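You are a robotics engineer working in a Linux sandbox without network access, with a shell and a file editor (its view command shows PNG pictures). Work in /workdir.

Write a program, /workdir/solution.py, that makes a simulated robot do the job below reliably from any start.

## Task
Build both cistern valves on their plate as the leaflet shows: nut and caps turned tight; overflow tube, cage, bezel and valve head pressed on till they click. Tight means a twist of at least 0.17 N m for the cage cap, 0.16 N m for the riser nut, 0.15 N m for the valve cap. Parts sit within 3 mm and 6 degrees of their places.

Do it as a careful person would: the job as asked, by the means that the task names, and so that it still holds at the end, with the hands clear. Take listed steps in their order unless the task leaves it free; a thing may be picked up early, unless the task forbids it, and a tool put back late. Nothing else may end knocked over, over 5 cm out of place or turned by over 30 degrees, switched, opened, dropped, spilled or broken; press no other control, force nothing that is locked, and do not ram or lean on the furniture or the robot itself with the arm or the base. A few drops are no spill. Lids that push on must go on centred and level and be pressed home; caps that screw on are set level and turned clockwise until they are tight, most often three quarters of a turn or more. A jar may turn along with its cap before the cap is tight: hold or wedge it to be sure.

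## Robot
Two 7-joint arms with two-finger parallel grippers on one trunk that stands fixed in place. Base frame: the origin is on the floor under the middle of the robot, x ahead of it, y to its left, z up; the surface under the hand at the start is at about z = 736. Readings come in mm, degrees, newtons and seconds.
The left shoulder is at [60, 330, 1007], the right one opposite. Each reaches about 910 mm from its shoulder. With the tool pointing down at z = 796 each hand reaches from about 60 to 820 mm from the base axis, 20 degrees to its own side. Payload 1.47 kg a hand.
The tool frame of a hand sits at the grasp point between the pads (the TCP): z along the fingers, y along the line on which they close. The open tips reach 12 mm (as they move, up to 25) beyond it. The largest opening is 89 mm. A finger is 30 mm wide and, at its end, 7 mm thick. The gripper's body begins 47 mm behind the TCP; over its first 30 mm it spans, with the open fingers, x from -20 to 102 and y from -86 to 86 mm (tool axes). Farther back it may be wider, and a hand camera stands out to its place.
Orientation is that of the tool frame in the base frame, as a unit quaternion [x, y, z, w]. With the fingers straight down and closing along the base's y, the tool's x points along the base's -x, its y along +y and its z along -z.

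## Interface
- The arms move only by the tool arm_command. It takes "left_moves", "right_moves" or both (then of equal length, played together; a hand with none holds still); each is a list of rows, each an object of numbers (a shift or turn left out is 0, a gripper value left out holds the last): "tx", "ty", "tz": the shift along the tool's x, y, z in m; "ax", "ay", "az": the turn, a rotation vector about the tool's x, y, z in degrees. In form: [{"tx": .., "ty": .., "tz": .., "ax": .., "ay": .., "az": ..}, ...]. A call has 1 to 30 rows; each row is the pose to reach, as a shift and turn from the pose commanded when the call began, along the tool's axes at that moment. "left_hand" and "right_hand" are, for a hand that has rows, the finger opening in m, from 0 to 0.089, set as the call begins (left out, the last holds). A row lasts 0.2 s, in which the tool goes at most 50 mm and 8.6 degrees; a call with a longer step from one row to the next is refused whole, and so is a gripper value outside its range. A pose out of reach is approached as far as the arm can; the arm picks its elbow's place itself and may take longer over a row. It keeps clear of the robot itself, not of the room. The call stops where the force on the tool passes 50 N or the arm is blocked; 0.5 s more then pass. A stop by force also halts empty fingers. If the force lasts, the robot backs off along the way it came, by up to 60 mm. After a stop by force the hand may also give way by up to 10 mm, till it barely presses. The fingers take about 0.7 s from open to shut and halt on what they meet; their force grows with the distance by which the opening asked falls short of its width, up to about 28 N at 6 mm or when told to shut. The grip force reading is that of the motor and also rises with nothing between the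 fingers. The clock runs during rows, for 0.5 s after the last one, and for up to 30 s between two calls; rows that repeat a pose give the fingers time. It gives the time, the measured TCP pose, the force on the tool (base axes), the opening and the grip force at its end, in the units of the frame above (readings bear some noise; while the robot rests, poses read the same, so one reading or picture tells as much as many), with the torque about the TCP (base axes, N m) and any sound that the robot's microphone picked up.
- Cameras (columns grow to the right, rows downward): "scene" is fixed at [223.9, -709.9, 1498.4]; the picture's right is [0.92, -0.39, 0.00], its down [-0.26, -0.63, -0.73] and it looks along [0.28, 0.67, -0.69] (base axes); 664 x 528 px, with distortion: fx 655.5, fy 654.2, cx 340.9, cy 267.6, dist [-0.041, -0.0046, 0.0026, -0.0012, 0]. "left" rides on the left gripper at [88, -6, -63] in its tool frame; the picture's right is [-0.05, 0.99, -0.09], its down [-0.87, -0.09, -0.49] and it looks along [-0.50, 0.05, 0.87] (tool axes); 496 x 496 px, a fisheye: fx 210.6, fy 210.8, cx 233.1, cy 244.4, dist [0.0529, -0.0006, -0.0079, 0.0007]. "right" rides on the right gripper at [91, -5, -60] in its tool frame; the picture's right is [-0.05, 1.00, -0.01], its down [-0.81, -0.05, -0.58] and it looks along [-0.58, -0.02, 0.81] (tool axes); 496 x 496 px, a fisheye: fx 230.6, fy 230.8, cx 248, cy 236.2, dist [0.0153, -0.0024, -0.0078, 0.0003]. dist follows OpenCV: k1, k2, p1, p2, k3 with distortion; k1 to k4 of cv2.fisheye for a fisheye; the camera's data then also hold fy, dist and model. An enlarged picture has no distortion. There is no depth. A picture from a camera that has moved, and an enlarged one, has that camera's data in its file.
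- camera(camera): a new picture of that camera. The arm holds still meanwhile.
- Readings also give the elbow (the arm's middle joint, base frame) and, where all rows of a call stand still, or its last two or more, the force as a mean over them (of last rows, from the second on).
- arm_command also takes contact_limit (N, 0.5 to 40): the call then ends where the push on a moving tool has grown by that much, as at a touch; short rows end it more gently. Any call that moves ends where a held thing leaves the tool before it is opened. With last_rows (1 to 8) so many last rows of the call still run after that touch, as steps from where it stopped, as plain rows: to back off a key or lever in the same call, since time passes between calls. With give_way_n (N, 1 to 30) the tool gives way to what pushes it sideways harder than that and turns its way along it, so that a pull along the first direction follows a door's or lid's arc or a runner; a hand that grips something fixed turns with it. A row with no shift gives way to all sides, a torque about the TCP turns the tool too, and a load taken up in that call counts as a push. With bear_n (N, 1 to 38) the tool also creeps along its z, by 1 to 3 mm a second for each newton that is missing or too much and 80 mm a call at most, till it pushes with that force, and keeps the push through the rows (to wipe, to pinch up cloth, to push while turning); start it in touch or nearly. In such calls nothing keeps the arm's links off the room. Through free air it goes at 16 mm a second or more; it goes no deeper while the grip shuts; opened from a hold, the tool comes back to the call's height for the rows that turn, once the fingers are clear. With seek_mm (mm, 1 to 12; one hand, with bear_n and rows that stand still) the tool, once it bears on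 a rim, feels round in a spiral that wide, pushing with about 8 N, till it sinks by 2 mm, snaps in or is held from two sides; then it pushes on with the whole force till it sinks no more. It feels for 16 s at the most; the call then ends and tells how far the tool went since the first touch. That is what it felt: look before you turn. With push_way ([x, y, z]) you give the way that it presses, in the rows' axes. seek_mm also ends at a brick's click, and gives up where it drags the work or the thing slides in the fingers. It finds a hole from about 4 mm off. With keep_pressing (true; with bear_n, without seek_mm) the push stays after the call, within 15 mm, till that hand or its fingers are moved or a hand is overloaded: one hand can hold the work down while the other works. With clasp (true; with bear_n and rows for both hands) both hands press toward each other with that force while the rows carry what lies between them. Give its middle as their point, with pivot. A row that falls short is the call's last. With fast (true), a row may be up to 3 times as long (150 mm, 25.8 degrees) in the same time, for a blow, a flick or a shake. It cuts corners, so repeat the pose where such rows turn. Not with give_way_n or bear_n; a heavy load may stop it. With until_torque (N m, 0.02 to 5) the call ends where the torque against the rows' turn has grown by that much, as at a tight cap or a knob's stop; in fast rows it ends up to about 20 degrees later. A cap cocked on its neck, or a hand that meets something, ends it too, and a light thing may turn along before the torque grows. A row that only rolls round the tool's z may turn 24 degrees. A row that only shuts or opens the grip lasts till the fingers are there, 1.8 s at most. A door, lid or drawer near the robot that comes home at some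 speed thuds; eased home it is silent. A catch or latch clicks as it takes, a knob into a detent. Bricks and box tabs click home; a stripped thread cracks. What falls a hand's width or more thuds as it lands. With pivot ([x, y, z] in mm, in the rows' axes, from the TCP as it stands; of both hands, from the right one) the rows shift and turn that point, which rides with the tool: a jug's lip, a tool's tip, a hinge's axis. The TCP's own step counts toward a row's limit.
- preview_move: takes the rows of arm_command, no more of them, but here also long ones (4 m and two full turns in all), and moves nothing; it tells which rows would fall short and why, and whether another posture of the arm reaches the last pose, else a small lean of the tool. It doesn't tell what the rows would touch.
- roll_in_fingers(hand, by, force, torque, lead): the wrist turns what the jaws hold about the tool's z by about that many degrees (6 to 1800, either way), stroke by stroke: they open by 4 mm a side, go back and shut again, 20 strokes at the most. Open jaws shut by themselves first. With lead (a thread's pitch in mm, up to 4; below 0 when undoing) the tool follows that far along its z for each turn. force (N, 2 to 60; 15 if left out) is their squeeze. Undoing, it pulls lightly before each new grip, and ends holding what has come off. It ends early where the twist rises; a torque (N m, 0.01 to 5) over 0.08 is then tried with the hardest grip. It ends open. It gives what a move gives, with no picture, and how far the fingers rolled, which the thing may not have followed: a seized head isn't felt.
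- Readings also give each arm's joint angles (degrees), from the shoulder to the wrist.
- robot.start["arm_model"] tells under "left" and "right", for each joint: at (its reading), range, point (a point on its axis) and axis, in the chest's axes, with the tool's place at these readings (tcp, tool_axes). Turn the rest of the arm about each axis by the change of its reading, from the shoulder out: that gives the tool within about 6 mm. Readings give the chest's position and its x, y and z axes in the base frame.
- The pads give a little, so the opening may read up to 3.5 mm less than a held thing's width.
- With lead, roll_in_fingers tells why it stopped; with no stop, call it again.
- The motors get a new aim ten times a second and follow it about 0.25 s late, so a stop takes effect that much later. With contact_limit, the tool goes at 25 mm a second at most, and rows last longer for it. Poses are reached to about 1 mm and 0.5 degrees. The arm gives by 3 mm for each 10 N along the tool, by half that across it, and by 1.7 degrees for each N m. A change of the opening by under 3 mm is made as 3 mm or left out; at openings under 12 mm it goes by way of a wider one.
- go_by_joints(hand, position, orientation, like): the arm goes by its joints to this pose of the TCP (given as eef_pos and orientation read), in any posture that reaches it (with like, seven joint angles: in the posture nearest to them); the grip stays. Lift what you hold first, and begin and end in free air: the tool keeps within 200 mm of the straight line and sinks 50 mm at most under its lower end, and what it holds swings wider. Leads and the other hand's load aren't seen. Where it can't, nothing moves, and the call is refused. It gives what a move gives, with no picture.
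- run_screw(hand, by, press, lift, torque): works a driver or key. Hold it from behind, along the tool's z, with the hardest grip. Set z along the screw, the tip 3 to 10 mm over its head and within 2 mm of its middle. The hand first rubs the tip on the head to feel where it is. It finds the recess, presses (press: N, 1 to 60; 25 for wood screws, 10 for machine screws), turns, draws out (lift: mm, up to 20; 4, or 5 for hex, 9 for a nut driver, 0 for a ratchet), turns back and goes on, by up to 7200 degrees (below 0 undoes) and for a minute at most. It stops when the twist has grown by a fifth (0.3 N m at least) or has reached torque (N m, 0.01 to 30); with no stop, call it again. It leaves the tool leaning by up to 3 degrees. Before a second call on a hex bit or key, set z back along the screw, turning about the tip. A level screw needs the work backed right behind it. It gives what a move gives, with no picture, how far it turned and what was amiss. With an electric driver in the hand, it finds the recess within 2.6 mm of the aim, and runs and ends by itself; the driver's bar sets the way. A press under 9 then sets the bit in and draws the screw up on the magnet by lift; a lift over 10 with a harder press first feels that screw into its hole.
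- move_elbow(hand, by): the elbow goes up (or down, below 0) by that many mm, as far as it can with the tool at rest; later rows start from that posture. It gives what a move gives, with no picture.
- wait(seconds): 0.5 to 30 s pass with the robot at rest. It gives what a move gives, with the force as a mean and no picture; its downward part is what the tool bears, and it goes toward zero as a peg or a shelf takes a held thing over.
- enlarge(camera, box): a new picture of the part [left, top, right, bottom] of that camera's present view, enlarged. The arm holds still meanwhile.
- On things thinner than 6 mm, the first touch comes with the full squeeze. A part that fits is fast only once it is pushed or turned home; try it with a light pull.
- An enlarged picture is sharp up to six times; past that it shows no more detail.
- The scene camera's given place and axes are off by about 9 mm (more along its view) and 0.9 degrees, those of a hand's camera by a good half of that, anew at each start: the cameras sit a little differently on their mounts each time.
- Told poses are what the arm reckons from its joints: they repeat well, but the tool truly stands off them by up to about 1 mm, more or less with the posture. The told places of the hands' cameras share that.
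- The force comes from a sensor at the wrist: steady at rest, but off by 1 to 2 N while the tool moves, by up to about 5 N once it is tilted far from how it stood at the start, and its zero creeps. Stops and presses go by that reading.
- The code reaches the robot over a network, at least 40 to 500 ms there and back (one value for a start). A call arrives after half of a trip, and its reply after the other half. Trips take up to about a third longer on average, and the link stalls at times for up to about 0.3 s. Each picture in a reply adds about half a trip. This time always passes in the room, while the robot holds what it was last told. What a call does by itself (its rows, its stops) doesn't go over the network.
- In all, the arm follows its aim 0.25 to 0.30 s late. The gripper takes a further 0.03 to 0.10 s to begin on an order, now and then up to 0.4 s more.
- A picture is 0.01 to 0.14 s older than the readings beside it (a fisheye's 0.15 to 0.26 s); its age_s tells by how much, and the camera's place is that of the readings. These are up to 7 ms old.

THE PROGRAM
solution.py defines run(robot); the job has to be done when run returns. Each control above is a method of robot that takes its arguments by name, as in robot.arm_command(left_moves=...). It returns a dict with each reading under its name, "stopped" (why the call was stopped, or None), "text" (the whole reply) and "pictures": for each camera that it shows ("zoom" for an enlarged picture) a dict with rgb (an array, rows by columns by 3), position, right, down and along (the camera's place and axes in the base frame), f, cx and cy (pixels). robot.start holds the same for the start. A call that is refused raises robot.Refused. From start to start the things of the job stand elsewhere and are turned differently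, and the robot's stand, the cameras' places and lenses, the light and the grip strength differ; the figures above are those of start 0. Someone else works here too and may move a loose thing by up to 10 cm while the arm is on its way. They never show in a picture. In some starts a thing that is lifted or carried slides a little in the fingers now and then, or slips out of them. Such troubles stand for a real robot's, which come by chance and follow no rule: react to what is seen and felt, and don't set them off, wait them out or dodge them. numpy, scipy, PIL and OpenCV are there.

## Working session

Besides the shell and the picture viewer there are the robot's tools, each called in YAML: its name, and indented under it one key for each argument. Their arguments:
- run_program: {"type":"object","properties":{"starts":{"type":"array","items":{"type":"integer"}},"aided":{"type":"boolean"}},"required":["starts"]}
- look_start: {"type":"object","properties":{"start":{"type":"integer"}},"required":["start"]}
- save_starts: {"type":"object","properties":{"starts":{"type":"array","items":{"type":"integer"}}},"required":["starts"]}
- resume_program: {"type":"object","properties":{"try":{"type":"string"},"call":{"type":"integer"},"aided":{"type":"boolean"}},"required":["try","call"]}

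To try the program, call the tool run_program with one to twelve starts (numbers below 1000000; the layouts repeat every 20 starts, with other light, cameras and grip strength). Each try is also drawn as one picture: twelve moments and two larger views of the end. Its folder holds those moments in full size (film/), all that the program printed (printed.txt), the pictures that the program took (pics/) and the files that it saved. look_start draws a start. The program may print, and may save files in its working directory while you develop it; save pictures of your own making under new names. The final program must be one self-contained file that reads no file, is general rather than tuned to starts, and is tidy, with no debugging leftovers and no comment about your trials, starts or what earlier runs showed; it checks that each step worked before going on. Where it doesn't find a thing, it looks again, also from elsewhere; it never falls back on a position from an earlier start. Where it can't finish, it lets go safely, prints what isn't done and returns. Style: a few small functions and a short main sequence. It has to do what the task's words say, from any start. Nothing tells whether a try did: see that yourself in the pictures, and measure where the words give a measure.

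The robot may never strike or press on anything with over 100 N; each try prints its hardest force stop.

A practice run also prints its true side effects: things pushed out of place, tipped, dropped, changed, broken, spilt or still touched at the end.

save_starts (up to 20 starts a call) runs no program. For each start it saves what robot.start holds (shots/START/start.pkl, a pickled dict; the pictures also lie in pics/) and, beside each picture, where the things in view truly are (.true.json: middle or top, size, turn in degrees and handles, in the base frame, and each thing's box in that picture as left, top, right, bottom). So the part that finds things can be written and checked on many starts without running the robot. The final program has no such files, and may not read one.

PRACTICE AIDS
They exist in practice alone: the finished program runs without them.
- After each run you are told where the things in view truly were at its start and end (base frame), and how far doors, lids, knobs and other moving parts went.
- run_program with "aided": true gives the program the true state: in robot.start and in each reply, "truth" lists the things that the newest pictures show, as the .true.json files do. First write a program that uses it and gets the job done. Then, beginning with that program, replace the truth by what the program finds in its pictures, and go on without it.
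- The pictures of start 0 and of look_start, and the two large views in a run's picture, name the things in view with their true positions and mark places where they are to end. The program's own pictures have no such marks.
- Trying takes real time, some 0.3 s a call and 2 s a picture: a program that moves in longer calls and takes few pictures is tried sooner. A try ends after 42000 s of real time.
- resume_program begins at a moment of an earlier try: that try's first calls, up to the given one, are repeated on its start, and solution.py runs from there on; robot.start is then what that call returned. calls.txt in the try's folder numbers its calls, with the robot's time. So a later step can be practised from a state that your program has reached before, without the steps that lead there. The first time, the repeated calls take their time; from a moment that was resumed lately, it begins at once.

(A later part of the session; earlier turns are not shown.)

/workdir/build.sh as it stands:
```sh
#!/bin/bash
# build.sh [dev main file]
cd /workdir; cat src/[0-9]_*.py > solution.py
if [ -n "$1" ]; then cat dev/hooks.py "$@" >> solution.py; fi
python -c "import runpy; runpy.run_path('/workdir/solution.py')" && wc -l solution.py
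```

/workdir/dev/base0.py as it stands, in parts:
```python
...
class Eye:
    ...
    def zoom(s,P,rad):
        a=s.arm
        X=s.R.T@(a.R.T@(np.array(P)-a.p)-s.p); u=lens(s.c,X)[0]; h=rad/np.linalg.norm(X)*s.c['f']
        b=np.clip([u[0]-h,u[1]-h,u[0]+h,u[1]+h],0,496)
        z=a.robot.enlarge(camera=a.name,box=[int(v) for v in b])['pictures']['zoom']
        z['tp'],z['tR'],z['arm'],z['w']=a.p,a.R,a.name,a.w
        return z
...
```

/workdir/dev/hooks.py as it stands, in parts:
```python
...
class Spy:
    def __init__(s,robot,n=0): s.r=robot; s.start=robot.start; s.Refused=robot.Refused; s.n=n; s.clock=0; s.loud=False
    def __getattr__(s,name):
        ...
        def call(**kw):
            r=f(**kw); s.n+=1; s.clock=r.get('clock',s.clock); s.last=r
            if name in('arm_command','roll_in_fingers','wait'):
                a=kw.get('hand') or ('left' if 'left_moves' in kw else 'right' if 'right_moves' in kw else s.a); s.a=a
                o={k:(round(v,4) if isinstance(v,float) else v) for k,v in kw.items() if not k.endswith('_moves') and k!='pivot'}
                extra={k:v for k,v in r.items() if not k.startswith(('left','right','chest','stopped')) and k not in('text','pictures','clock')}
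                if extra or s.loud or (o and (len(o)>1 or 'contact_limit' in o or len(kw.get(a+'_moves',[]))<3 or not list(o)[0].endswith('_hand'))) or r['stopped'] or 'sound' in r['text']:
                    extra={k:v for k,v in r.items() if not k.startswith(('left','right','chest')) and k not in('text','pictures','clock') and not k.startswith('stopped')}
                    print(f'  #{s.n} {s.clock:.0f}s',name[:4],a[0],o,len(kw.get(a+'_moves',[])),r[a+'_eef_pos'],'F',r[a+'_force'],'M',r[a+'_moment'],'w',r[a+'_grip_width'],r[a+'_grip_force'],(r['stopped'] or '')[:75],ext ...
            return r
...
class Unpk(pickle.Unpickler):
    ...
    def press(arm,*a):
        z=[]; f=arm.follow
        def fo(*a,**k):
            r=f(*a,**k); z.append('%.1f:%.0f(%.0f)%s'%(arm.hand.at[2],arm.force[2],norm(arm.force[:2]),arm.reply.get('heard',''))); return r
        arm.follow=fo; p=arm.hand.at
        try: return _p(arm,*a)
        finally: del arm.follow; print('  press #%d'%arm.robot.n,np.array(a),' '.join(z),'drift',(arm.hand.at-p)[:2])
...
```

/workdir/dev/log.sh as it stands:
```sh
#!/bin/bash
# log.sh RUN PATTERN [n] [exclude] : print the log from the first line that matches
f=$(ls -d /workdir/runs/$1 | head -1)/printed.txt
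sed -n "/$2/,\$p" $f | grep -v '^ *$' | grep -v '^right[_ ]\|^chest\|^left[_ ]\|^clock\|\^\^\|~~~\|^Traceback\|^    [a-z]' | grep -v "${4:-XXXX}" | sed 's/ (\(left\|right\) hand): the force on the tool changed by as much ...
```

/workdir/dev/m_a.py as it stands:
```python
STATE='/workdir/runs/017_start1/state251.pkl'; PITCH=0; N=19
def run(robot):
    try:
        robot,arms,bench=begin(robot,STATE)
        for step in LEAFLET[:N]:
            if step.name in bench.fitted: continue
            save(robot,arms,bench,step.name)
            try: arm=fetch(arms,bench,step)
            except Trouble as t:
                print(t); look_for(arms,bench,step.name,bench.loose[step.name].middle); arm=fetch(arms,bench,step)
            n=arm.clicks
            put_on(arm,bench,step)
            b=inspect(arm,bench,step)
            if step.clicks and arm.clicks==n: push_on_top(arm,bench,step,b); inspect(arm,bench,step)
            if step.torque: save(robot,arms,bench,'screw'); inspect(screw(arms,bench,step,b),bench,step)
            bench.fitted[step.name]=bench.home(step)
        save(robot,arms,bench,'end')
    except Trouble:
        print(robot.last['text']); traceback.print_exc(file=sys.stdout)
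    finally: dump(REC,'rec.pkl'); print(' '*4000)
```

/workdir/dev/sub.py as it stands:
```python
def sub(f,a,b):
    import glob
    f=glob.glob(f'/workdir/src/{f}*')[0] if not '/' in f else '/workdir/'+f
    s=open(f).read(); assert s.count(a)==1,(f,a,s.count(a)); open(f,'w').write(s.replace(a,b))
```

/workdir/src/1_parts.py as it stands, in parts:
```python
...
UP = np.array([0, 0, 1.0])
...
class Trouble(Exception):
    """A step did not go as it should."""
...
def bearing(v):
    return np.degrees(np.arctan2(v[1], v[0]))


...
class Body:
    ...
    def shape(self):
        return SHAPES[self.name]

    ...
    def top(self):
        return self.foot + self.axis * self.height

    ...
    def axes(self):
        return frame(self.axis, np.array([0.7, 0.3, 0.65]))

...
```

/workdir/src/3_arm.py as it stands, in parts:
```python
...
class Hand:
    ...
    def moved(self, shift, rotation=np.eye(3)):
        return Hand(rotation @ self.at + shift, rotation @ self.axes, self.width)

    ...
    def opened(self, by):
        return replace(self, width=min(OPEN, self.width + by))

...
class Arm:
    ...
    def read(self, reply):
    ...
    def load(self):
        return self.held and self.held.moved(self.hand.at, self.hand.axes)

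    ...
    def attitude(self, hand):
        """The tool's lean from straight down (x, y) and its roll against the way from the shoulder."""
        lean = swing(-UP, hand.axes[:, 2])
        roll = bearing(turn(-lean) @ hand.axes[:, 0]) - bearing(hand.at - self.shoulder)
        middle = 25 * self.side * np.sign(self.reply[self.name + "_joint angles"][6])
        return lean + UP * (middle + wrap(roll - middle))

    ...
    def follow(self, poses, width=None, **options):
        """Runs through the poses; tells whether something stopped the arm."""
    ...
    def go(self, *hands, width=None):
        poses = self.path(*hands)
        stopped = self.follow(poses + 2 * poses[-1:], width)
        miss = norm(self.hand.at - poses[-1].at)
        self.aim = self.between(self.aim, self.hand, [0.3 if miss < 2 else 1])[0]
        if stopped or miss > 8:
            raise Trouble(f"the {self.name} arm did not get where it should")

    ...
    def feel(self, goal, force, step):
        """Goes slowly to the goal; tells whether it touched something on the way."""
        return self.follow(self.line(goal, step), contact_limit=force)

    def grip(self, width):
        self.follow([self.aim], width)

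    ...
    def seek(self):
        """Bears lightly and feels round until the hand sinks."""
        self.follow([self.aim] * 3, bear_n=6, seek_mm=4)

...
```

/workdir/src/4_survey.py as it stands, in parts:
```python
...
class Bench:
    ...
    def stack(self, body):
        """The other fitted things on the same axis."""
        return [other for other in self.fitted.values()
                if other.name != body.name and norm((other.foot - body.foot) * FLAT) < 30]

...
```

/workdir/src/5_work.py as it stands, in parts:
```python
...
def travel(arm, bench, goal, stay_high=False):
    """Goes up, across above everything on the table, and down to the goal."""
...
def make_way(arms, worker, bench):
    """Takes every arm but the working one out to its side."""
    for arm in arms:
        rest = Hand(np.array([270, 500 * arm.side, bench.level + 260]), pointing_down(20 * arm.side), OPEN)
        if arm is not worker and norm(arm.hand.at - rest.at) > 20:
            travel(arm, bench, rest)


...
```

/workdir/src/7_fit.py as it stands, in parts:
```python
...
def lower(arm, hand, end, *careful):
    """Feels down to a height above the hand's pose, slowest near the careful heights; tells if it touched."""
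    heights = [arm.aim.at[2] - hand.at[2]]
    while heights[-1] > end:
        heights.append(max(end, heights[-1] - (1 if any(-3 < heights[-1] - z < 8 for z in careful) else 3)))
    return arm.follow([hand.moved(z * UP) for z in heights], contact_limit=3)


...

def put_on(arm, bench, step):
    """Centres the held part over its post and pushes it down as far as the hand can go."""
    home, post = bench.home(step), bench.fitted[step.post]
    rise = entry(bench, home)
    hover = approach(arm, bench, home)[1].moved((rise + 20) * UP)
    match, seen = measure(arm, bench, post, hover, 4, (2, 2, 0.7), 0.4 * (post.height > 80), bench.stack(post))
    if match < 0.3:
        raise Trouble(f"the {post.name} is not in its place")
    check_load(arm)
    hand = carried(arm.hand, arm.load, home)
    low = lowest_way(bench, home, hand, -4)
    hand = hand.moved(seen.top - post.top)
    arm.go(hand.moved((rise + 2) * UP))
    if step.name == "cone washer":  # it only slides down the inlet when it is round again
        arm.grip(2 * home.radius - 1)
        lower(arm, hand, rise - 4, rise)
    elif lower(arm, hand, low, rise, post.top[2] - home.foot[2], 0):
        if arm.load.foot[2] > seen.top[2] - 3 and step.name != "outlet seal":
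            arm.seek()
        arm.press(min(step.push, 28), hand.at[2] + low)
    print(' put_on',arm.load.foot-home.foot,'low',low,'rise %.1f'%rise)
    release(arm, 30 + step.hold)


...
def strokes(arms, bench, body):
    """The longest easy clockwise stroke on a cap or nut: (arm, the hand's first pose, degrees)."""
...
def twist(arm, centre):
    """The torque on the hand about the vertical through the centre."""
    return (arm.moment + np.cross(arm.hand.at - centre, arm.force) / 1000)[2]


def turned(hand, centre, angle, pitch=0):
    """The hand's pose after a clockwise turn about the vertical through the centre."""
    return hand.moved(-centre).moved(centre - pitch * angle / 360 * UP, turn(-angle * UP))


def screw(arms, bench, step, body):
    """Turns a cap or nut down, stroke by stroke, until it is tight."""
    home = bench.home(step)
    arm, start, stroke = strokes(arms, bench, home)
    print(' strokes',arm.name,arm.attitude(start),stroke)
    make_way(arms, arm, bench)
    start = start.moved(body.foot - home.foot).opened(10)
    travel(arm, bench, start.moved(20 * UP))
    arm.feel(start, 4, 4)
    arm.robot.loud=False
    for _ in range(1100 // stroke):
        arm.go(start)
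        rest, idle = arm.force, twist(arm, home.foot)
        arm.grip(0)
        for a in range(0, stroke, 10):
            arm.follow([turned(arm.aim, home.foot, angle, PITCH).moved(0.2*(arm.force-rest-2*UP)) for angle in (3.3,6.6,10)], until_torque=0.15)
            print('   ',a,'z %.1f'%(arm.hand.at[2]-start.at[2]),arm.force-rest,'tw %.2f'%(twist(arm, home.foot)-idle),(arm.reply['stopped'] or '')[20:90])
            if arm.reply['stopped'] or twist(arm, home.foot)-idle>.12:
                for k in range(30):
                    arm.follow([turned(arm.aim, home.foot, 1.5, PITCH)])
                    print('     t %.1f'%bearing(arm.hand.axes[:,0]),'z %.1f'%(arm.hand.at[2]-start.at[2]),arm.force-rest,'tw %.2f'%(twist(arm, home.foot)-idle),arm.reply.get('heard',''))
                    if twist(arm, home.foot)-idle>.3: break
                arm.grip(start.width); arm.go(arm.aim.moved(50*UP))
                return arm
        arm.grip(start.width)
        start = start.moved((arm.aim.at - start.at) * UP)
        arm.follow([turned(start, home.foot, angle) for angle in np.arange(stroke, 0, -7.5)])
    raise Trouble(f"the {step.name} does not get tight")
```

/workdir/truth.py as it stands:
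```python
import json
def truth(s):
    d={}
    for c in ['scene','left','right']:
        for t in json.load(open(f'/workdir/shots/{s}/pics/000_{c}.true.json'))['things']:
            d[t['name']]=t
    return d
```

View /workdir/start0/pics/000_scene.png

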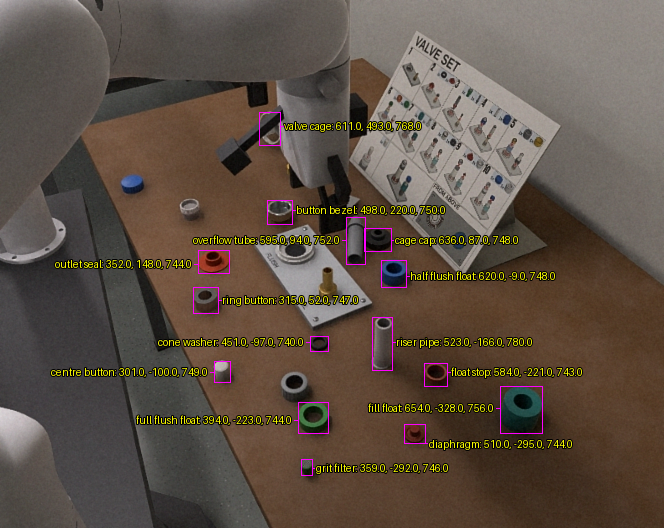

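```bash
cd /workdir && ls; ls runs; ls dev; cat dev/rec.py dev/off0.py; dev/log.sh 019_start1 "== riser nut" 50
```

```text
build.sh
dev
mont.py
pics
runs
shots
solution.py
src
start0
truth.py
002_start9
003_start1
004_start1
005_start1
006_start1
007_start1
008_start0
008_start7
009_start0
009_start1
009_start2
009_start3
009_start4
009_start5
009_start6
009_start7
009_start8
009_start9
010_start10
010_start11
010_start12
010_start13
010_start14
010_start15
010_start16
010_start17
010_start18
010_start19
011_start1
011_start10
012_start1
013_start1
014_start1
014_start10
014_start19
014_start2
015_start2
016_start2
017_start1
017_start19
017_start2
018_start1
019_start1
base0.py
cal0.py
cal1.pkl
core0.py
det0.py
det1.py
fitprof.py
hooks.py
log.sh
m_a.py
m_ready.py
m_rub.py
m_x.py
off0.py
oldcal.pkl
oldcal.py
prof0.py
rec.py
stitch0.py
sub.py
view.py
# usage: python dev/rec.py RUN first last [size] [cols]
exec(open('/workdir/dev/off0.py').read())
exec(open('/workdir/dev/hooks.py').read())
def load(run):
    R=undump(glob.glob(f'/workdir/runs/{run}/rec.pkl')[0]); V={}
    for r in R:
        if r[0]=='view': V[r[1]]=r
    def view(n):
        v=V[n][2]; w=replace(v,image=cv2.GaussianBlur(cv2.imdecode(v.image,1).astype('f'),(0,0),.8),directions=None); w.n=n; w.arm=V[n][3]; return w
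    return R,view
if __name__=='__main__' and len(sys.argv)>3:
    R,view=load(sys.argv[1]); a,b=int(sys.argv[2]),int(sys.argv[3]); size=int(sys.argv[4]) if len(sys.argv)>4 else 300
    best={}
    for r in R:
        if r[0]=='fit':
            for n in r[1]:
                k=(n,r[2].name)
                if a<=n<=b and (k not in best or r[3][0]>best[k][3][0]+.04): best[k]=r
    ims=[show(view(n),[r[3][1]],size=size,others=(r[4][2] if len(r[4])>2 else ()),text=f'{n} {nm} {r[3][0]:.2f}') for (n,nm),r in sorted(best.items())]
    cv2.imwrite('/tmp/r.png',tile(ims,int(sys.argv[5]) if len(sys.argv)>5 else 4))
# offline: load the old survey data as Views
import sys,glob,pickle; sys.path.insert(0,'/workdir')
for f in sorted(glob.glob('/workdir/src/[0-9]_*.py')): exec(compile(open(f).read(),f,'exec'))
from truth import truth
import time
def old_views(s,level=740):
    o=pickle.load(open(glob.glob(f'/workdir/runs/0[01][09]_start{s}/survey.pkl')[0],'rb'))
    for d in o[:-1]:
        h=Hand(d['tp'],d['tR'],88.)
        yield mosaic([View(cv2.GaussianBlur(p['rgb'].astype('f'),(0,0),.8),np.array(p['position']),camera_axes(p),p['f'],np.array([p['cx'],p['cy']])-.5,h) for p in d['tiles']],level)
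def old_case(s):
    z,sc,res=pickle.load(open('/workdir/dev/oldcal.pkl','rb'))[s]
    V=list(old_views(s))
    for i,v in enumerate(V):
        x=res[i//4]; v.eye=v.eye+x[:3]; v.axes=turn(x[3:])@v.axes; v.hand=v.hand.moved(x[:3])
    return z,sc,V
sys.path.insert(0,'/workdir/dev'); from view import tile
import warnings; warnings.simplefilter('ignore')
np.set_printoptions(precision=2,suppress=True,linewidth=200)
def show(v,bodies,at=None,rad=None,size=300,others=(),text=''):
    """crop of the view with outlines"""
    if at is None: c=np.array(v.image.shape[1::-1])/2-.5; h=c.max()
    else: c=v.project(at); h=rad*v.focal/((at-v.eye)@v.axes[:,2])
    k=size/2/h; M=np.array([[k,0,size/2-k*c[0]],[0,k,size/2-k*c[1]]])
    im=cv2.warpAffine(np.nan_to_num(v.image),M,(size,size),flags=cv2.INTER_CUBIC)
    im=np.ascontiguousarray((255*(np.clip(im,0,255)/255)**.7).astype('u1')[...,::-1])
    for b in bodies:
        P,T,w=v.outline(b,others,32)
        for u,r in zip(v.project(P)@M[:,:2].T+M[:,2],w): cv2.circle(im,tuple((u*16).astype(int)),10,(0,255,0) if r==1 else (255,0,255),-1,cv2.LINE_AA,4)
    cv2.putText(im,text,(2,12),0,.42,(0,0,0),3); cv2.putText(im,text,(2,12),0,.42,(255,255,255),1)
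    return im
== riser nut at call 293, 438s
 grip left [534.13 327.13 770.99] [-0. 0. 140.35] w 38.9 14
 fit loc [296, 298] 0.62 riser nut [539.51 322.52 730.51] ax[0. -0.] s0.995 [0.02 -0.11 -0.86]
 fit [296] 0.83 riser nut [540.18 321.39 730.51] ax[0. -0.]
 fit [298] 0.29 riser nut [540.06 321.28 730.49] ax[0. -0.]
 #300 457s arm_ l {'cl': 4} 5 [535.1, 325.9, 770.2] F [-0.7, 0.2, -0.4] M [-0.04, -0.1, 0.01] w 53.2 0.0 
 #301 458s arm_ l {'left_hand': 0.0} 1 [535.3, 325.9, 770.5] F [-0.8, 0.0, -0.2] M [0.0, -0.13, 0.0] w 39.1 28.4 
 fit loc [303] 0.48 riser nut [540.36 321.01 758.83] ax[0.29 -0.1 ] s0.995 [0.02 0.03 -1.97]
 held [-6.56 0.04 41.99] [-0.47 -0.07]
 fit loc [306, 308] 0.73 riser pipe [504.64 -106.11 767.56] ax[0.04 -0.17] s0.995 [1.14 -0.74 -0.66]
 fit [306] 0.72 riser pipe [504.62 -106.15 767.56] ax[0.04 -0.15]
 fit [308] 0.70 riser pipe [504.69 -106.05 767.53] ax[0.08 -0.13]
 fit loc [309] 0.64 riser nut [503.99 -105.2 878.08] ax[0.17 -0.67] s0.995 [-0.03 0.38 0.05]
 held [-6.83 -0.22 41.94] [0.41 0.33]
 #311 476s arm_ l {'cl': 3} 22 [510.4, -110.5, 877.2] F [-0.5, -0.5, -0.5] M [0.08, -0.08, 0.0] w 39.1 28.1 stop 15
 press #314 [4. 812.09] 877.1:3(1) 877.1:5(0) 877.1:0(0) drift [0. -0.1]
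 put_on [1.85 -0.84 83.34] low 19.0 rise 106.0
 #315 479s arm_ l {'left_hand': 0.0481} 1 [510.0, -110.4, 877.5] F [-0.6, 0.1, -0.3] M [-0.02, -0.1, 0.0] w 48.4 0.0 
 fit loc [317] 0.55 riser nut [503.3 -105.18 833.83] ax[0.96 -0.78] s0.995 [-0.2 0.19 82.04]
 after 0.55 col 0.4 [-0.2 0.19 82.04] level 92.5
== screw at call 317, 481s
 strokes right [25.71 30.64 114.75] 180
 #321 497s arm_ r {'cl': 4} 5 [515.7, -115.5, 861.3] F [-0.4, 0.0, -0.2] M [0.01, -0.07, -0.01] w 48.8 0.2 
 #323 500s arm_ r {'right_hand': 0.0} 1 [515.6, -115.4, 861.4] F [-0.3, -0.1, -0.2] M [0.03, -0.06, -0.02] w 39.6 28.2 
 #324 502s arm_ r {'until_torque': 0.15} 3 [513.6, -117.6, 861.2] F [-0.4, 0.3, 0.1] M [-0.02, -0.08, -0.01] w 39.6 28.0 
 0 z -0.7 [-0.1 0.3 0.4] tw 0.00 
 #325 503s arm_ r {'until_torque': 0.15} 3 [511.0, -119.0, 861.4] F [-0.5, 0.1, 0.6] M [0.06, -0.06, -0.05] w 39.6 28.3 
 10 z -0.5 [-0.2 0.1 0.9] tw -0.04 
 #326 504s arm_ r {'until_torque': 0.15} 3 [508.6, -120.2, 861.3] F [0.2, -0.4, 2.6] M [0.04, -0.08, -0.06] w 39.6 28.5 
 20 z -0.6 [0.5 -0.4 2.9] tw -0.05 
 #327 506s arm_ r {'until_torque': 0.15} 3 [505.7, -121.1, 861.3] F [-0.4, -0.1, 0.0] M [0.03, -0.06, -0.05] w 39.6 27.6 
 30 z -0.6 [-0.1 -0.1 0.3] tw -0.04 
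 #328 507s arm_ r {'until_torque': 0.15} 3 [503.5, -121.1, 861.0] F [1.0, 0.7, 2.6] M [0.02, -0.13, -0.04] w 39.6 27.6 
 40 z -0.9 [1.3 0.7 2.9] tw -0.01 
 #329 508s arm_ r {'until_torque': 0.15} 3 [500.5, -120.4, 861.2] F [-0.3, -0.1, 0.6] M [0.05, -0.07, -0.05] w 39.6 27.9 
 50 z -0.7 [0. -0.1 0.9] tw -0.04 
 #330 509s arm_ r {'until_torque': 0.15} 3 [498.2, -120.0, 861.0] F [-0.1, -0.2, 2.8] M [0.0, -0.08, -0.05] w 39.6 27.4 
 60 z -0.9 [0.2 -0.2 3.1] tw -0.04 
 #331 511s arm_ r {'until_torque': 0.15} 3 [495.7, -119.1, 860.9] F [-0.1, -0.1, 0.2] M [0.02, -0.08, -0.06] w 39.6 27.7 
 70 z -1.0 [0.2 -0.1 0.5] tw -0.05 
 #332 512s arm_ r {'until_torque': 0.15} 3 [493.9, -117.4, 861.0] F [-1.0, -0.2, -0.4] M [0.09, -0.13, -0.07] w 39.6 27.3 
 80 z -0.9 [-0.7 -0.2 -0.1] tw -0.07 
 #333 513s arm_ r {'until_torque': 0.15} 3 [492.1, -115.9, 860.5] F [-0.4, -0.1, -0.2] M [0.02, -0.09, -0.03] w 39.6 28.0 
 90 z -1.4 [-0.1 -0.1 0.1] tw -0.02 
 #334 514s arm_ r {'until_torque': 0.15} 3 [490.9, -113.2, 859.4] F [-0.3, 0.1, -0.1] M [0.0, -0.05, -0.04] w 39.6 28.3 
 100 z -2.5 [0. 0.1 0.2] tw -0.03 
 #335 516s arm_ r {'until_torque': 0.15} 3 [489.5, -111.3, 859.4] F [-0.7, -0.3, -0.3] M [0.05, -0.12, -0.03] w 39.6 27.9 
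 110 z -2.5 [-0.4 -0.3 0. ] tw -0.02 
 #336 517s arm_ r {'until_torque': 0.15} 3 [487.9, -108.2, 859.1] F [-0.4, 0.0, -0.4] M [0.01, -0.09, -0.02] w 39.6 27.9 
 120 z -2.8 [-0.1 0. -0.1] tw -0.01 
```

```bash
cd /workdir && ls pics | head -30; ls runs/019_start1 runs/019_start1/film; ls runs/002_start9 runs/002_start9/pics | head -30; ls runs/003_start1/pics | head; cat truth.py; du -sh runs; df -h . | tail -1
```

```text
runs/019_start1:
calls.txt
film
film.png
pics
printed.txt
rec.pkl
solution.py
state251.pkl
state293.pkl
state317.pkl

runs/019_start1/film:
00_312s.png
01_328s.png
02_367s.png
03_388s.png
04_410s.png
05_457s.png
06_487s.png
07_541s.png
08_570s.png
09_601s.png
10_668s.png
11_700s.png
runs/002_start9:
calls.txt
film
film.png
pics
printed.txt
solution.py

runs/002_start9/pics:
000_left.json
000_left.png
000_right.json
000_right.png
000_scene.json
000_scene.png
001_zoom.json
001_zoom.png
002_zoom.json
002_zoom.png
003_zoom.json
003_zoom.png
004_zoom.json
004_zoom.png
005_zoom.json
005_zoom.png
006_zoom.json
006_zoom.png
007_zoom.json
007_zoom.png
008_zoom.json
000_left.json
000_left.png
000_right.json
000_right.png
000_scene.json
000_scene.png
002_left.json
002_left.png
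003_zoom.json
003_zoom.png
import json
def truth(s):
    d={}
    for c in ['scene','left','right']:
        for t in json.load(open(f'/workdir/shots/{s}/pics/000_{c}.true.json'))['things']:
            d[t['name']]=t
    return d
1.8G	runs
/dev/vda        252G  3.3G   78G   4% /
```

```bash
cd /workdir && cat runs/002_start9/solution.py | head -30; python -c "
import cv2,glob
from PIL import Image
for f in sorted(glob.glob('runs/002_start9/pics/*zoom.png')): print(f,Image.open(f).size)
" | head -20; cat mont.py; cat dev/view.py
```

```text
import numpy as np
from PIL import Image
def run(robot):
    import time
    boxes=[[130,10,370,190],[135,55,215,135],[185,40,265,120],[235,30,315,110],[285,15,365,95],[150,95,230,175],[200,80,280,160],[250,70,330,150],[295,60,375,140],[270,105,370,165],[160,130,280,190]]
    for i,b in enumerate(boxes):
        t=time.time()
        r=robot.enlarge(camera='scene',box=b)
        print(i,time.time()-t,r['text'][:200] if i==0 else '',{k:(v if k!='rgb' else v.shape) for k,v in r['pictures']['zoom'].items()}, list(r['pictures']))
    print(r.keys()); print(r['text'])
    print(robot.start.get('truth'))
runs/002_start9/pics/001_zoom.png (664, 524)
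runs/002_start9/pics/002_zoom.png (664, 524)
runs/002_start9/pics/003_zoom.png (664, 524)
runs/002_start9/pics/004_zoom.png (664, 524)
runs/002_start9/pics/005_zoom.png (664, 524)
runs/002_start9/pics/006_zoom.png (664, 524)
runs/002_start9/pics/007_zoom.png (664, 524)
runs/002_start9/pics/008_zoom.png (664, 524)
runs/002_start9/pics/009_zoom.png (664, 524)
runs/002_start9/pics/010_zoom.png (664, 524)
runs/002_start9/pics/012_zoom.png (664, 524)
import sys
from PIL import Image
out,cols,scale=sys.argv[1],int(sys.argv[2]),float(sys.argv[3])
ims=[Image.open(f).convert('RGB') for f in sys.argv[4:]]
ims=[i.resize((int(i.width*scale),int(i.height*scale)),Image.LANCZOS) for i in ims]
w=max(i.width for i in ims);h=max(i.height for i in ims)
M=Image.new('RGB',(w*cols,h*((len(ims)+cols-1)//cols)))
for k,i in enumerate(ims): M.paste(i,((k%cols)*w,(k//cols)*h))
M.save(out)
import numpy as np, cv2, pickle
def axes(c): return np.array([c['right'],c['down'],c['along']]).T
def rect(c,O,U,V,ur,vr,k=4,grid=10,lab=True):
    us=np.arange(ur[0],ur[1],1/k); vs=np.arange(vr[0],vr[1],1/k)
    uu,vv=np.meshgrid(us,vs)
    X=(O+uu[...,None]*U+vv[...,None]*V-c['position'])@axes(c)
    im=cv2.remap(c['rgb'],(X[...,0]/X[...,2]*c['f']+c['cx']-.5).astype('f'),(X[...,1]/X[...,2]*c['f']+c['cy']-.5).astype('f'),cv2.INTER_CUBIC)
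    im=(255*(im/255.)**.7).astype('u1')[...,::-1].copy()
    ov=im.copy()
    if grid:
      for u in range(int(np.ceil(ur[0]/grid))*grid,int(ur[1]),grid):
        x=int(round((u-ur[0])*k)); cv2.line(ov,(x,0),(x,9999),(0,255,255) if u else (0,0,255)); cv2.putText(im,str(u),(x+1,10),0,.35,(0,0,0));cv2.putText(ov,str(u),(x+1,10),0,.35,(0,0,0))
      for v in range(int(np.ceil(vr[0]/grid))*grid,int(vr[1]),grid):
        y=int(round((v-vr[0])*k)); cv2.line(ov,(0,y),(9999,y),(0,255,255) if v else (0,0,255)); cv2.putText(im,str(v),(0,y-1),0,.35,(0,0,0));cv2.putText(ov,str(v),(0,y-1),0,.35,(0,0,0))
    return cv2.addWeighted(im,.7,ov,.3,0)
def tile(ims,cols):
    h=max(i.shape[0] for i in ims);w=max(i.shape[1] for i in ims)
    M=np.zeros((h*((len(ims)+cols-1)//cols),w*cols,3),'u1')
    for k,i in enumerate(ims): M[(k//cols)*h:(k//cols)*h+i.shape[0],(k%cols)*w:(k%cols)*w+i.shape[1]]=i
    return M
```

```bash
cd /workdir && python mont.py /tmp/l.png 3 0.8 runs/002_start9/pics/00[2-9]_zoom.png runs/002_start9/pics/010_zoom.png
```

```text
(no output)
```

View /tmp/l.png

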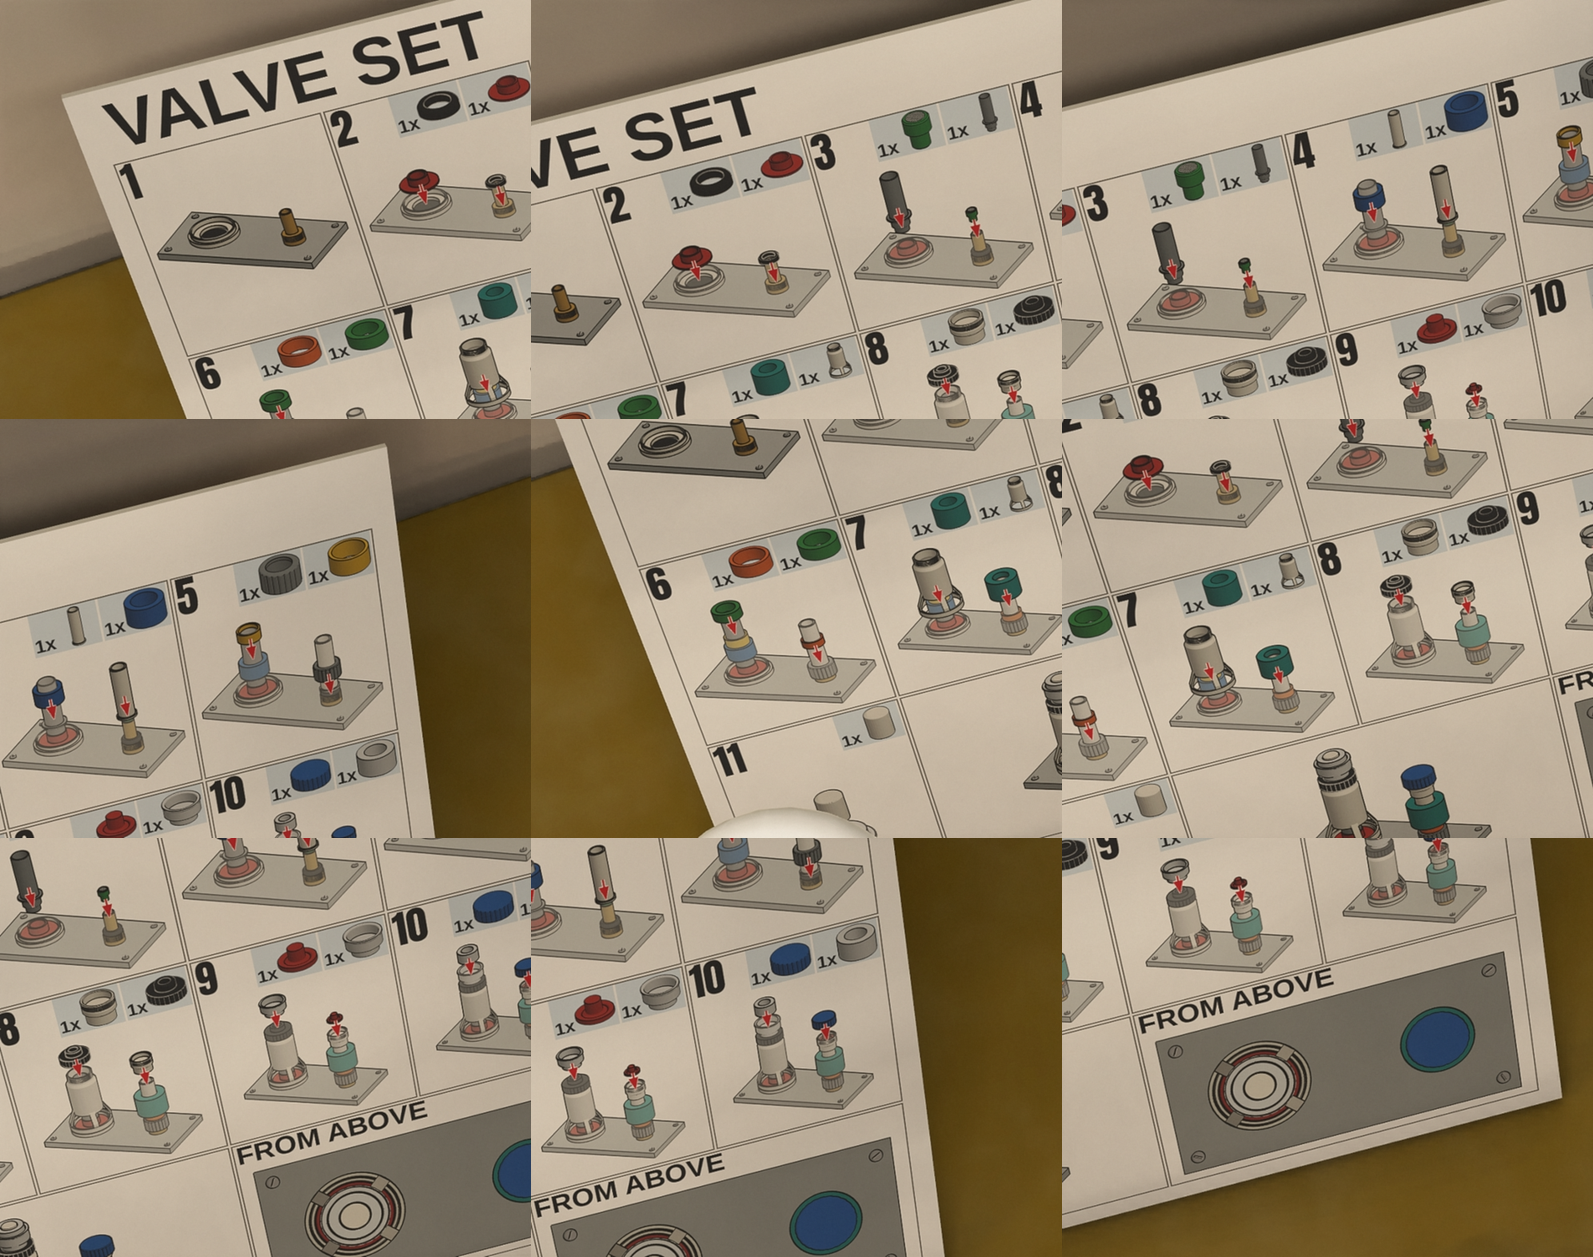

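```bash
cd /workdir && cat > /tmp/e.py <<'EOF'
exec(open('dev/sub.py').read())
sub('7_','''    elif lower(arm, hand, low, rise, post.top[2] - home.foot[2], 0):
        if arm.load.foot[2] > seen.top[2] - 3 and step.name != "outlet seal":
            arm.seek()
        arm.press(min(step.push, 28), hand.at[2] + low)
''','''    else:
        rims = catches(bench, home)
        print(' rims',np.array(rims))
        for _ in range(3):
            if not lower(arm, hand, low, 0, *rims):
                break
            height = arm.hand.at[2] - hand.at[2]
            if step.name == "outlet seal" or not any(abs(height - rim) < 2.5 for rim in rims):
                arm.press(min(step.push, 28), hand.at[2] + low)
                break
            arm.seek()
''')
sub('7_','''def put_on(arm''','''def catches(bench, home):
    """The heights above its home at which a part passes close by a rim of its valve."""
    def ledges(body, way):
        facing = body.shape.normal[:, 1] * way > 0.9
        (r, z), ends = body.scale * body.shape.corner[facing].T, body.scale * body.shape.side[facing, 0]
        return zip(r + ends / 2, abs(ends) / 2, body.foot[2] + z)

    return sorted({round(z - own_z) for own_r, own_half, own_z in ledges(home, -1) for other in bench.stack(home)
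                   for r, half, z in ledges(other, 1) if abs(r - own_r) - half - own_half < 3 and z > own_z + 4})


def put_on(arm''')
s=open('src/7_fit.py').read()
s=s[:s.index('def screw(')]+'''def screw(arms, bench, step, body):
    """Turns a cap or nut down, stroke by stroke, until it is tight."""
    home = bench.home(step)
    arm, start, stroke = strokes(arms, bench, home)
    print(' strokes',arm.name,arm.attitude(start),stroke)
    make_way(arms, arm, bench)
    z0=start.at[2]
    start = start.moved(body.foot - home.foot).opened(10)
    travel(arm, bench, start.moved(20 * UP))
    arm.feel(start, 4, 4)
    for _ in range(1500 // stroke):
        arm.go(start)
        idle = twist(arm, home.foot)
        arm.grip(0)
        if abs(arm.hand.width + 10 - start.width) > 3:
            raise Trouble(f"the fingers missed the {step.name}")
        poses = [turned(arm.aim, home.foot, angle) for angle in np.linspace(0, stroke, 23)[1:]]
        stopped = arm.follow(poses, until_torque=0.12, bear_n=3, push_way=(-arm.aim.axes[2]).tolist())
        print('   z %.1f'%(arm.hand.at[2]-z0),'a %.0f'%(bearing(start.axes[:,1])-bearing(arm.hand.axes[:,1])),'tw %.2f'%(twist(arm, home.foot)-idle))
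        if stopped:
            L=[]
            for k in range(40):
                arm.robot.quiet=True
                arm.follow([turned(arm.aim, home.foot, 1.5)])
                arm.robot.quiet=False
                L.append('%.1f:%.2f%s'%(bearing(start.axes[:,1])-bearing(arm.hand.axes[:,1]),twist(arm, home.foot)-idle,arm.reply.get('heard','')))
                if twist(arm, home.foot)-idle>TMAX: break
            print('   ',*L)
            arm.grip(start.width); arm.go(arm.aim.moved(50*UP))
            return arm
        arm.grip(start.width)
        start = start.moved((arm.aim.at - start.at) * UP)
        arm.follow([turned(start, home.foot, angle) for angle in np.linspace(stroke, 0, 23)[1:]])
    raise Trouble(f"the {step.name} does not get tight")
'''
open('src/7_fit.py','w').write(s)
sub('dev/hooks.py',"s.loud=False","s.loud=s.quiet=False")
sub('dev/hooks.py',"if name in('arm_command','roll_in_fingers','wait'):","if name in('arm_command','roll_in_fingers','wait') and not s.quiet:")
sub('dev/m_a.py',"STATE='/workdir/runs/017_start1/state251.pkl'; PITCH=0; N=19","STATE='/workdir/runs/019_start1/state293.pkl'; TMAX=.28; N=19")
EOF
python /tmp/e.py && ./build.sh dev/m_a.py
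```

```text
1296 solution.py
```

resume_program:
  try: "019_start1"
  call: 293

```text
start 1: the program crashed; ended at 568 s after 51 calls; force stops 0; side effects: the hand isn't clear of fill collar; picture: runs/020_start1/film.png
truly, at the start (base frame, mm): outlet seal middle [369.0, -340.0, 740.0], turned -61.0 degrees; half flush float middle [668.0, -175.0, 744.0], turned 117.0 degrees; float spacer middle [528.0, -521.0, 740.0], turned 84.0 degrees; full flush float middle [597.0, -430.0, 740.0], turned -10.0 degrees; ring button middle [438.0, 221.0, 743.0], turned 143.0 degrees; centre button middle [321.0, -424.0, 744.0], turned 123.0 degrees; cone washer middle [548.0, 130.0, 735.0], turned 42.0 degrees; grit filter middle [707.0, 114.0, 742.0], turned -158.0 degrees; riser pipe middle [472.0, -191.0, 776.0], turned 167.0 degrees; float stop middle [663.0, -92.0, 738.0], turned 174.0 degrees; fill float middle [424.0, 132.0, 751.0], turned -77.0 degrees; diaphragm middle [607.0, -87.0, 739.0], turned 87.0 degrees; overflow tube middle [332.0, 98.0, 748.0], turned 176.0 degrees; valve cage middle [777.0, 219.0, 764.0], turned -137.0 degrees; cage cap middle [385.0, 331.0, 743.0], turned 14.0 degrees; button bezel middle [399.0, -74.0, 745.0], turned 24.0 degrees
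truly, at the end (base frame, mm): outlet seal middle [512.0, 19.0, 757.0], turned -33.0 degrees; half flush float middle [513.0, 20.0, 795.0], turned 72.0 degrees; full flush float middle [597.0, -430.0, 740.0], turned -10.0 degrees; ring button middle [438.0, 221.0, 743.0], turned 143.0 degrees; centre button middle [321.0, -424.0, 744.0], turned 123.0 degrees; grit filter middle [505.0, -106.0, 801.0], turned 96.0 degrees; riser pipe middle [504.0, -106.0, 813.0], turned 176.0 degrees; float stop middle [663.0, -92.0, 738.0], turned 174.0 degrees; fill float middle [424.0, 132.0, 751.0], turned -77.0 degrees; diaphragm middle [607.0, -87.0, 739.0], turned 87.0 degrees; overflow tube middle [512.0, 19.0, 806.0], turned -11.0 degrees; valve cage middle [777.0, 219.0, 764.0], turned -137.0 degrees; cage cap middle [385.0, 331.0, 743.0], turned 14.0 degrees; button bezel middle [399.0, -74.0, 745.0], turned 24.0 degrees; riser nut middle [504.0, -106.0, 769.0], turned 30.0 degrees; valve head middle [337.0, -50.0, 746.0], turned -32.0 degrees
                                                                                                                                                                                                                                                                                                                                                                                                                                                                                                                                                                                                                                                                                                                                                                                                                                                                                                                                                                                                                                                                                                                                                                                                                                                        
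Traceback (most recent call last):
  File "solution.py", line 1291, in run
    if step.torque: save(robot,arms,bench,'screw'); inspect(screw(arms,bench,step,b),bench,step)
                                                            ~~~~~^^^^^^^^^^^^^^^^^^^
  File "solution.py", line 1198, in screw
    arm.follow([turned(start, home.foot, angle) for angle in np.linspace(stroke, 0, 23)[1:]])
    ~~~~~~~~~~^^^^^^^^^^^^^^^^^^^^^^^^^^^^^^^^^^^^^^^^^^^^^^^^^^^^^^^^^^^^^^^^^^^^^^^^^^^^^^^
  File "solution.py", line 574, in follow
    stopped = self.read(self.robot.arm_command(**self.rows(poses[i:i + 22]), **options))["stopped"]
                        ~~~~~~~~~~~~~~~~~~~~~~^^^^^^^^^^^^^^^^^^^^^^^^^^^^^^^^^^^^^^^^^
  File "solution.py", line 1209, in call
    r=f(**kw); s.n+=1; s.clock=r.get('clock',s.clock); s.last=r
Refused: row 1 steps farther than a row can; nothing moved
```

```bash
cd /workdir && dev/log.sh 020_start1 "rims" 50
```

```text
 rims [8 20 87]
 #311 478s arm_ l {'cl': 3} 22 [509.6, -110.0, 857.4] F [-0.3, 0.0, 0.0] M [0.0, -0.06, 0.0] w 39.1 28.1 
 #312 483s arm_ l {'cl': 3} 21 [509.8, -109.9, 811.8] F [-0.1, 0.0, -0.4] M [0.01, -0.02, 0.01] w 39.1 27.6 
 put_on [1.29 -0.3 18.29] low 19.0 rise 106.0
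 #313 484s arm_ l {'left_hand': 0.0481} 1 [509.8, -109.9, 811.8] F [0.1, 0.0, -0.5] M [0.0, 0.02, 0.01] w 48.4 0.1 
 fit loc [315] 0.50 riser nut [503.55 -105.21 756.6 ] ax[-0.09 -0.62] s0.995 [0.04 0.16 4.81]
 after 0.50 col 0.2 [0.04 0.16 4.81] level 14.9
== screw at call 315, 485s
 strokes right [25.71 30.64 114.75] 180
 #319 503s arm_ r {'cl': 4} 5 [516.3, -115.6, 784.0] F [-0.5, -0.1, -0.2] M [0.04, -0.06, -0.03] w 48.8 0.0 
 #321 506s arm_ r {'right_hand': 0.0} 1 [516.4, -115.8, 784.0] F [-0.4, 0.0, -0.1] M [0.04, -0.06, -0.02] w 39.1 27.8 
 #322 511s arm_ r {'until_torque': 0.12, 'bear_n': 3, 'push_way': [-0.642953346993007, 0.00041602121231069017, 0.7659052294617403]} 22 [491.4, -94.9, 783.3] F [-0.5, 1.2, 2.1] M [0.07, -0.25, 0.06] w 39.1 27.7 
 z 3.5 a 180 tw 0.10
 #323 512s arm_ r {'right_hand': 0.0489} 1 [491.7, -95.6, 782.3] F [-0.5, -0.4, -0.2] M [0.04, -0.07, 0.03] w 49.2 0.1 
 #326 520s arm_ r {'right_hand': 0.0} 1 [516.5, -115.8, 782.5] F [0.4, 1.1, 0.1] M [-0.01, -0.1, -0.05] w 39.1 27.8 
 #327 525s arm_ r {'until_torque': 0.12, 'bear_n': 3, 'push_way': [-0.6435624937456088, 0.0021226039088365757, 0.7653906265408399]} 22 [491.3, -94.5, 781.9] F [-0.8, 1.1, 3.2] M [0.13, -0.25, 0.08] w 39.1 27.8 
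 z 2.1 a 180 tw 0.11
 #328 526s arm_ r {'right_hand': 0.0489} 1 [491.3, -94.5, 781.9] F [-0.5, -0.4, -0.2] M [0.04, -0.07, 0.03] w 49.2 0.1 
 #331 535s arm_ r {'right_hand': 0.0} 1 [516.3, -115.8, 780.4] F [2.0, 1.2, -0.2] M [0.07, -0.05, -0.07] w 39.1 27.4 
 #332 540s arm_ r {'until_torque': 0.12, 'bear_n': 3, 'push_way': [-0.6404947727874967, 0.006041667708275928, 0.7679387633680147]} 22 [491.3, -94.6, 779.3] F [-5.4, -5.3, 4.0] M [0.05, -0.03, -0.07] w 39.1 27.8 
 z -0.5 a 180 tw 0.09
 #333 542s arm_ r {'right_hand': 0.0489} 1 [491.2, -94.6, 779.3] F [-0.1, -0.3, -0.3] M [0.01, -0.02, 0.0] w 49.2 0.1 
 #336 550s arm_ r {'right_hand': 0.0} 1 [515.4, -114.7, 778.7] F [-2.8, -3.3, 0.9] M [0.04, -0.07, 0.06] w 38.9 27.1 
 #337 555s arm_ r {'until_torque': 0.12, 'bear_n': 3, 'push_way': [-0.6437213879823158, -0.0006911308089205639, 0.7652596271804268]} 22 [492.1, -95.4, 777.7] F [-2.0, -1.9, 2.4] M [-0.04, 0.09, -0.01] w 38.9 27.7 
 z -2.1 a 180 tw 0.07
 #338 556s arm_ r {'right_hand': 0.0489} 1 [492.5, -95.2, 776.6] F [-0.3, -0.2, -0.3] M [0.01, -0.05, 0.0] w 49.2 0.1 
 #341 564s arm_ r {'right_hand': 0.0} 1 [515.0, -114.7, 775.9] F [-1.8, -1.3, 0.2] M [0.01, -0.01, 0.0] w 38.9 27.4 
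 #342 566s arm_ r {'until_torque': 0.12, 'bear_n': 3, 'push_way': [-0.6440569405499686, -0.0012957667952163575, 0.7649764560545811]} 22 [496.9, -118.1, 775.7] F [-0.7, 2.2, 0.1] M [-0.2, -0.49, 0.04] w 38.9 28.4 
 z -4.1 a 76 tw 0.03
 #343 568s arm_ r {'right_hand': 0.0489} 1 [496.8, -118.1, 775.7] F [-0.4, -0.2, -0.4] M [0.05, -0.07, -0.04] w 49.2 0.0 
 File "<frozen runpy>", line 203, in _run_module_as_main
 File "<frozen runpy>", line 88, in _run_code
 line 1291, in run
 line 1198, in screw
 line 574, in follow
 line 1209, in call
Refused: row 1 steps farther than a row can; nothing moved
```

```bash
cd /workdir && tail -3 runs/020_start1/calls.txt | cut -c1-600; python dev/rec.py 020_start1 296 315 400 3; ls runs/020_start1/film runs/020_start1/pics | tail -22
```

```text
341 563.5 s arm_command
342 566.1 s arm_command
343 567.6 s arm_command
08_518s.png
09_547s.png
10_547s.png
11_568s.png

runs/020_start1/pics:
334_zoom.json
334_zoom.png
337_zoom.json
337_zoom.png
339_zoom.json
339_zoom.png
344_zoom.json
344_zoom.png
348_zoom.json
348_zoom.png
350_zoom.json
350_zoom.png
351_zoom.json
351_zoom.png
357_zoom.json
357_zoom.png
```

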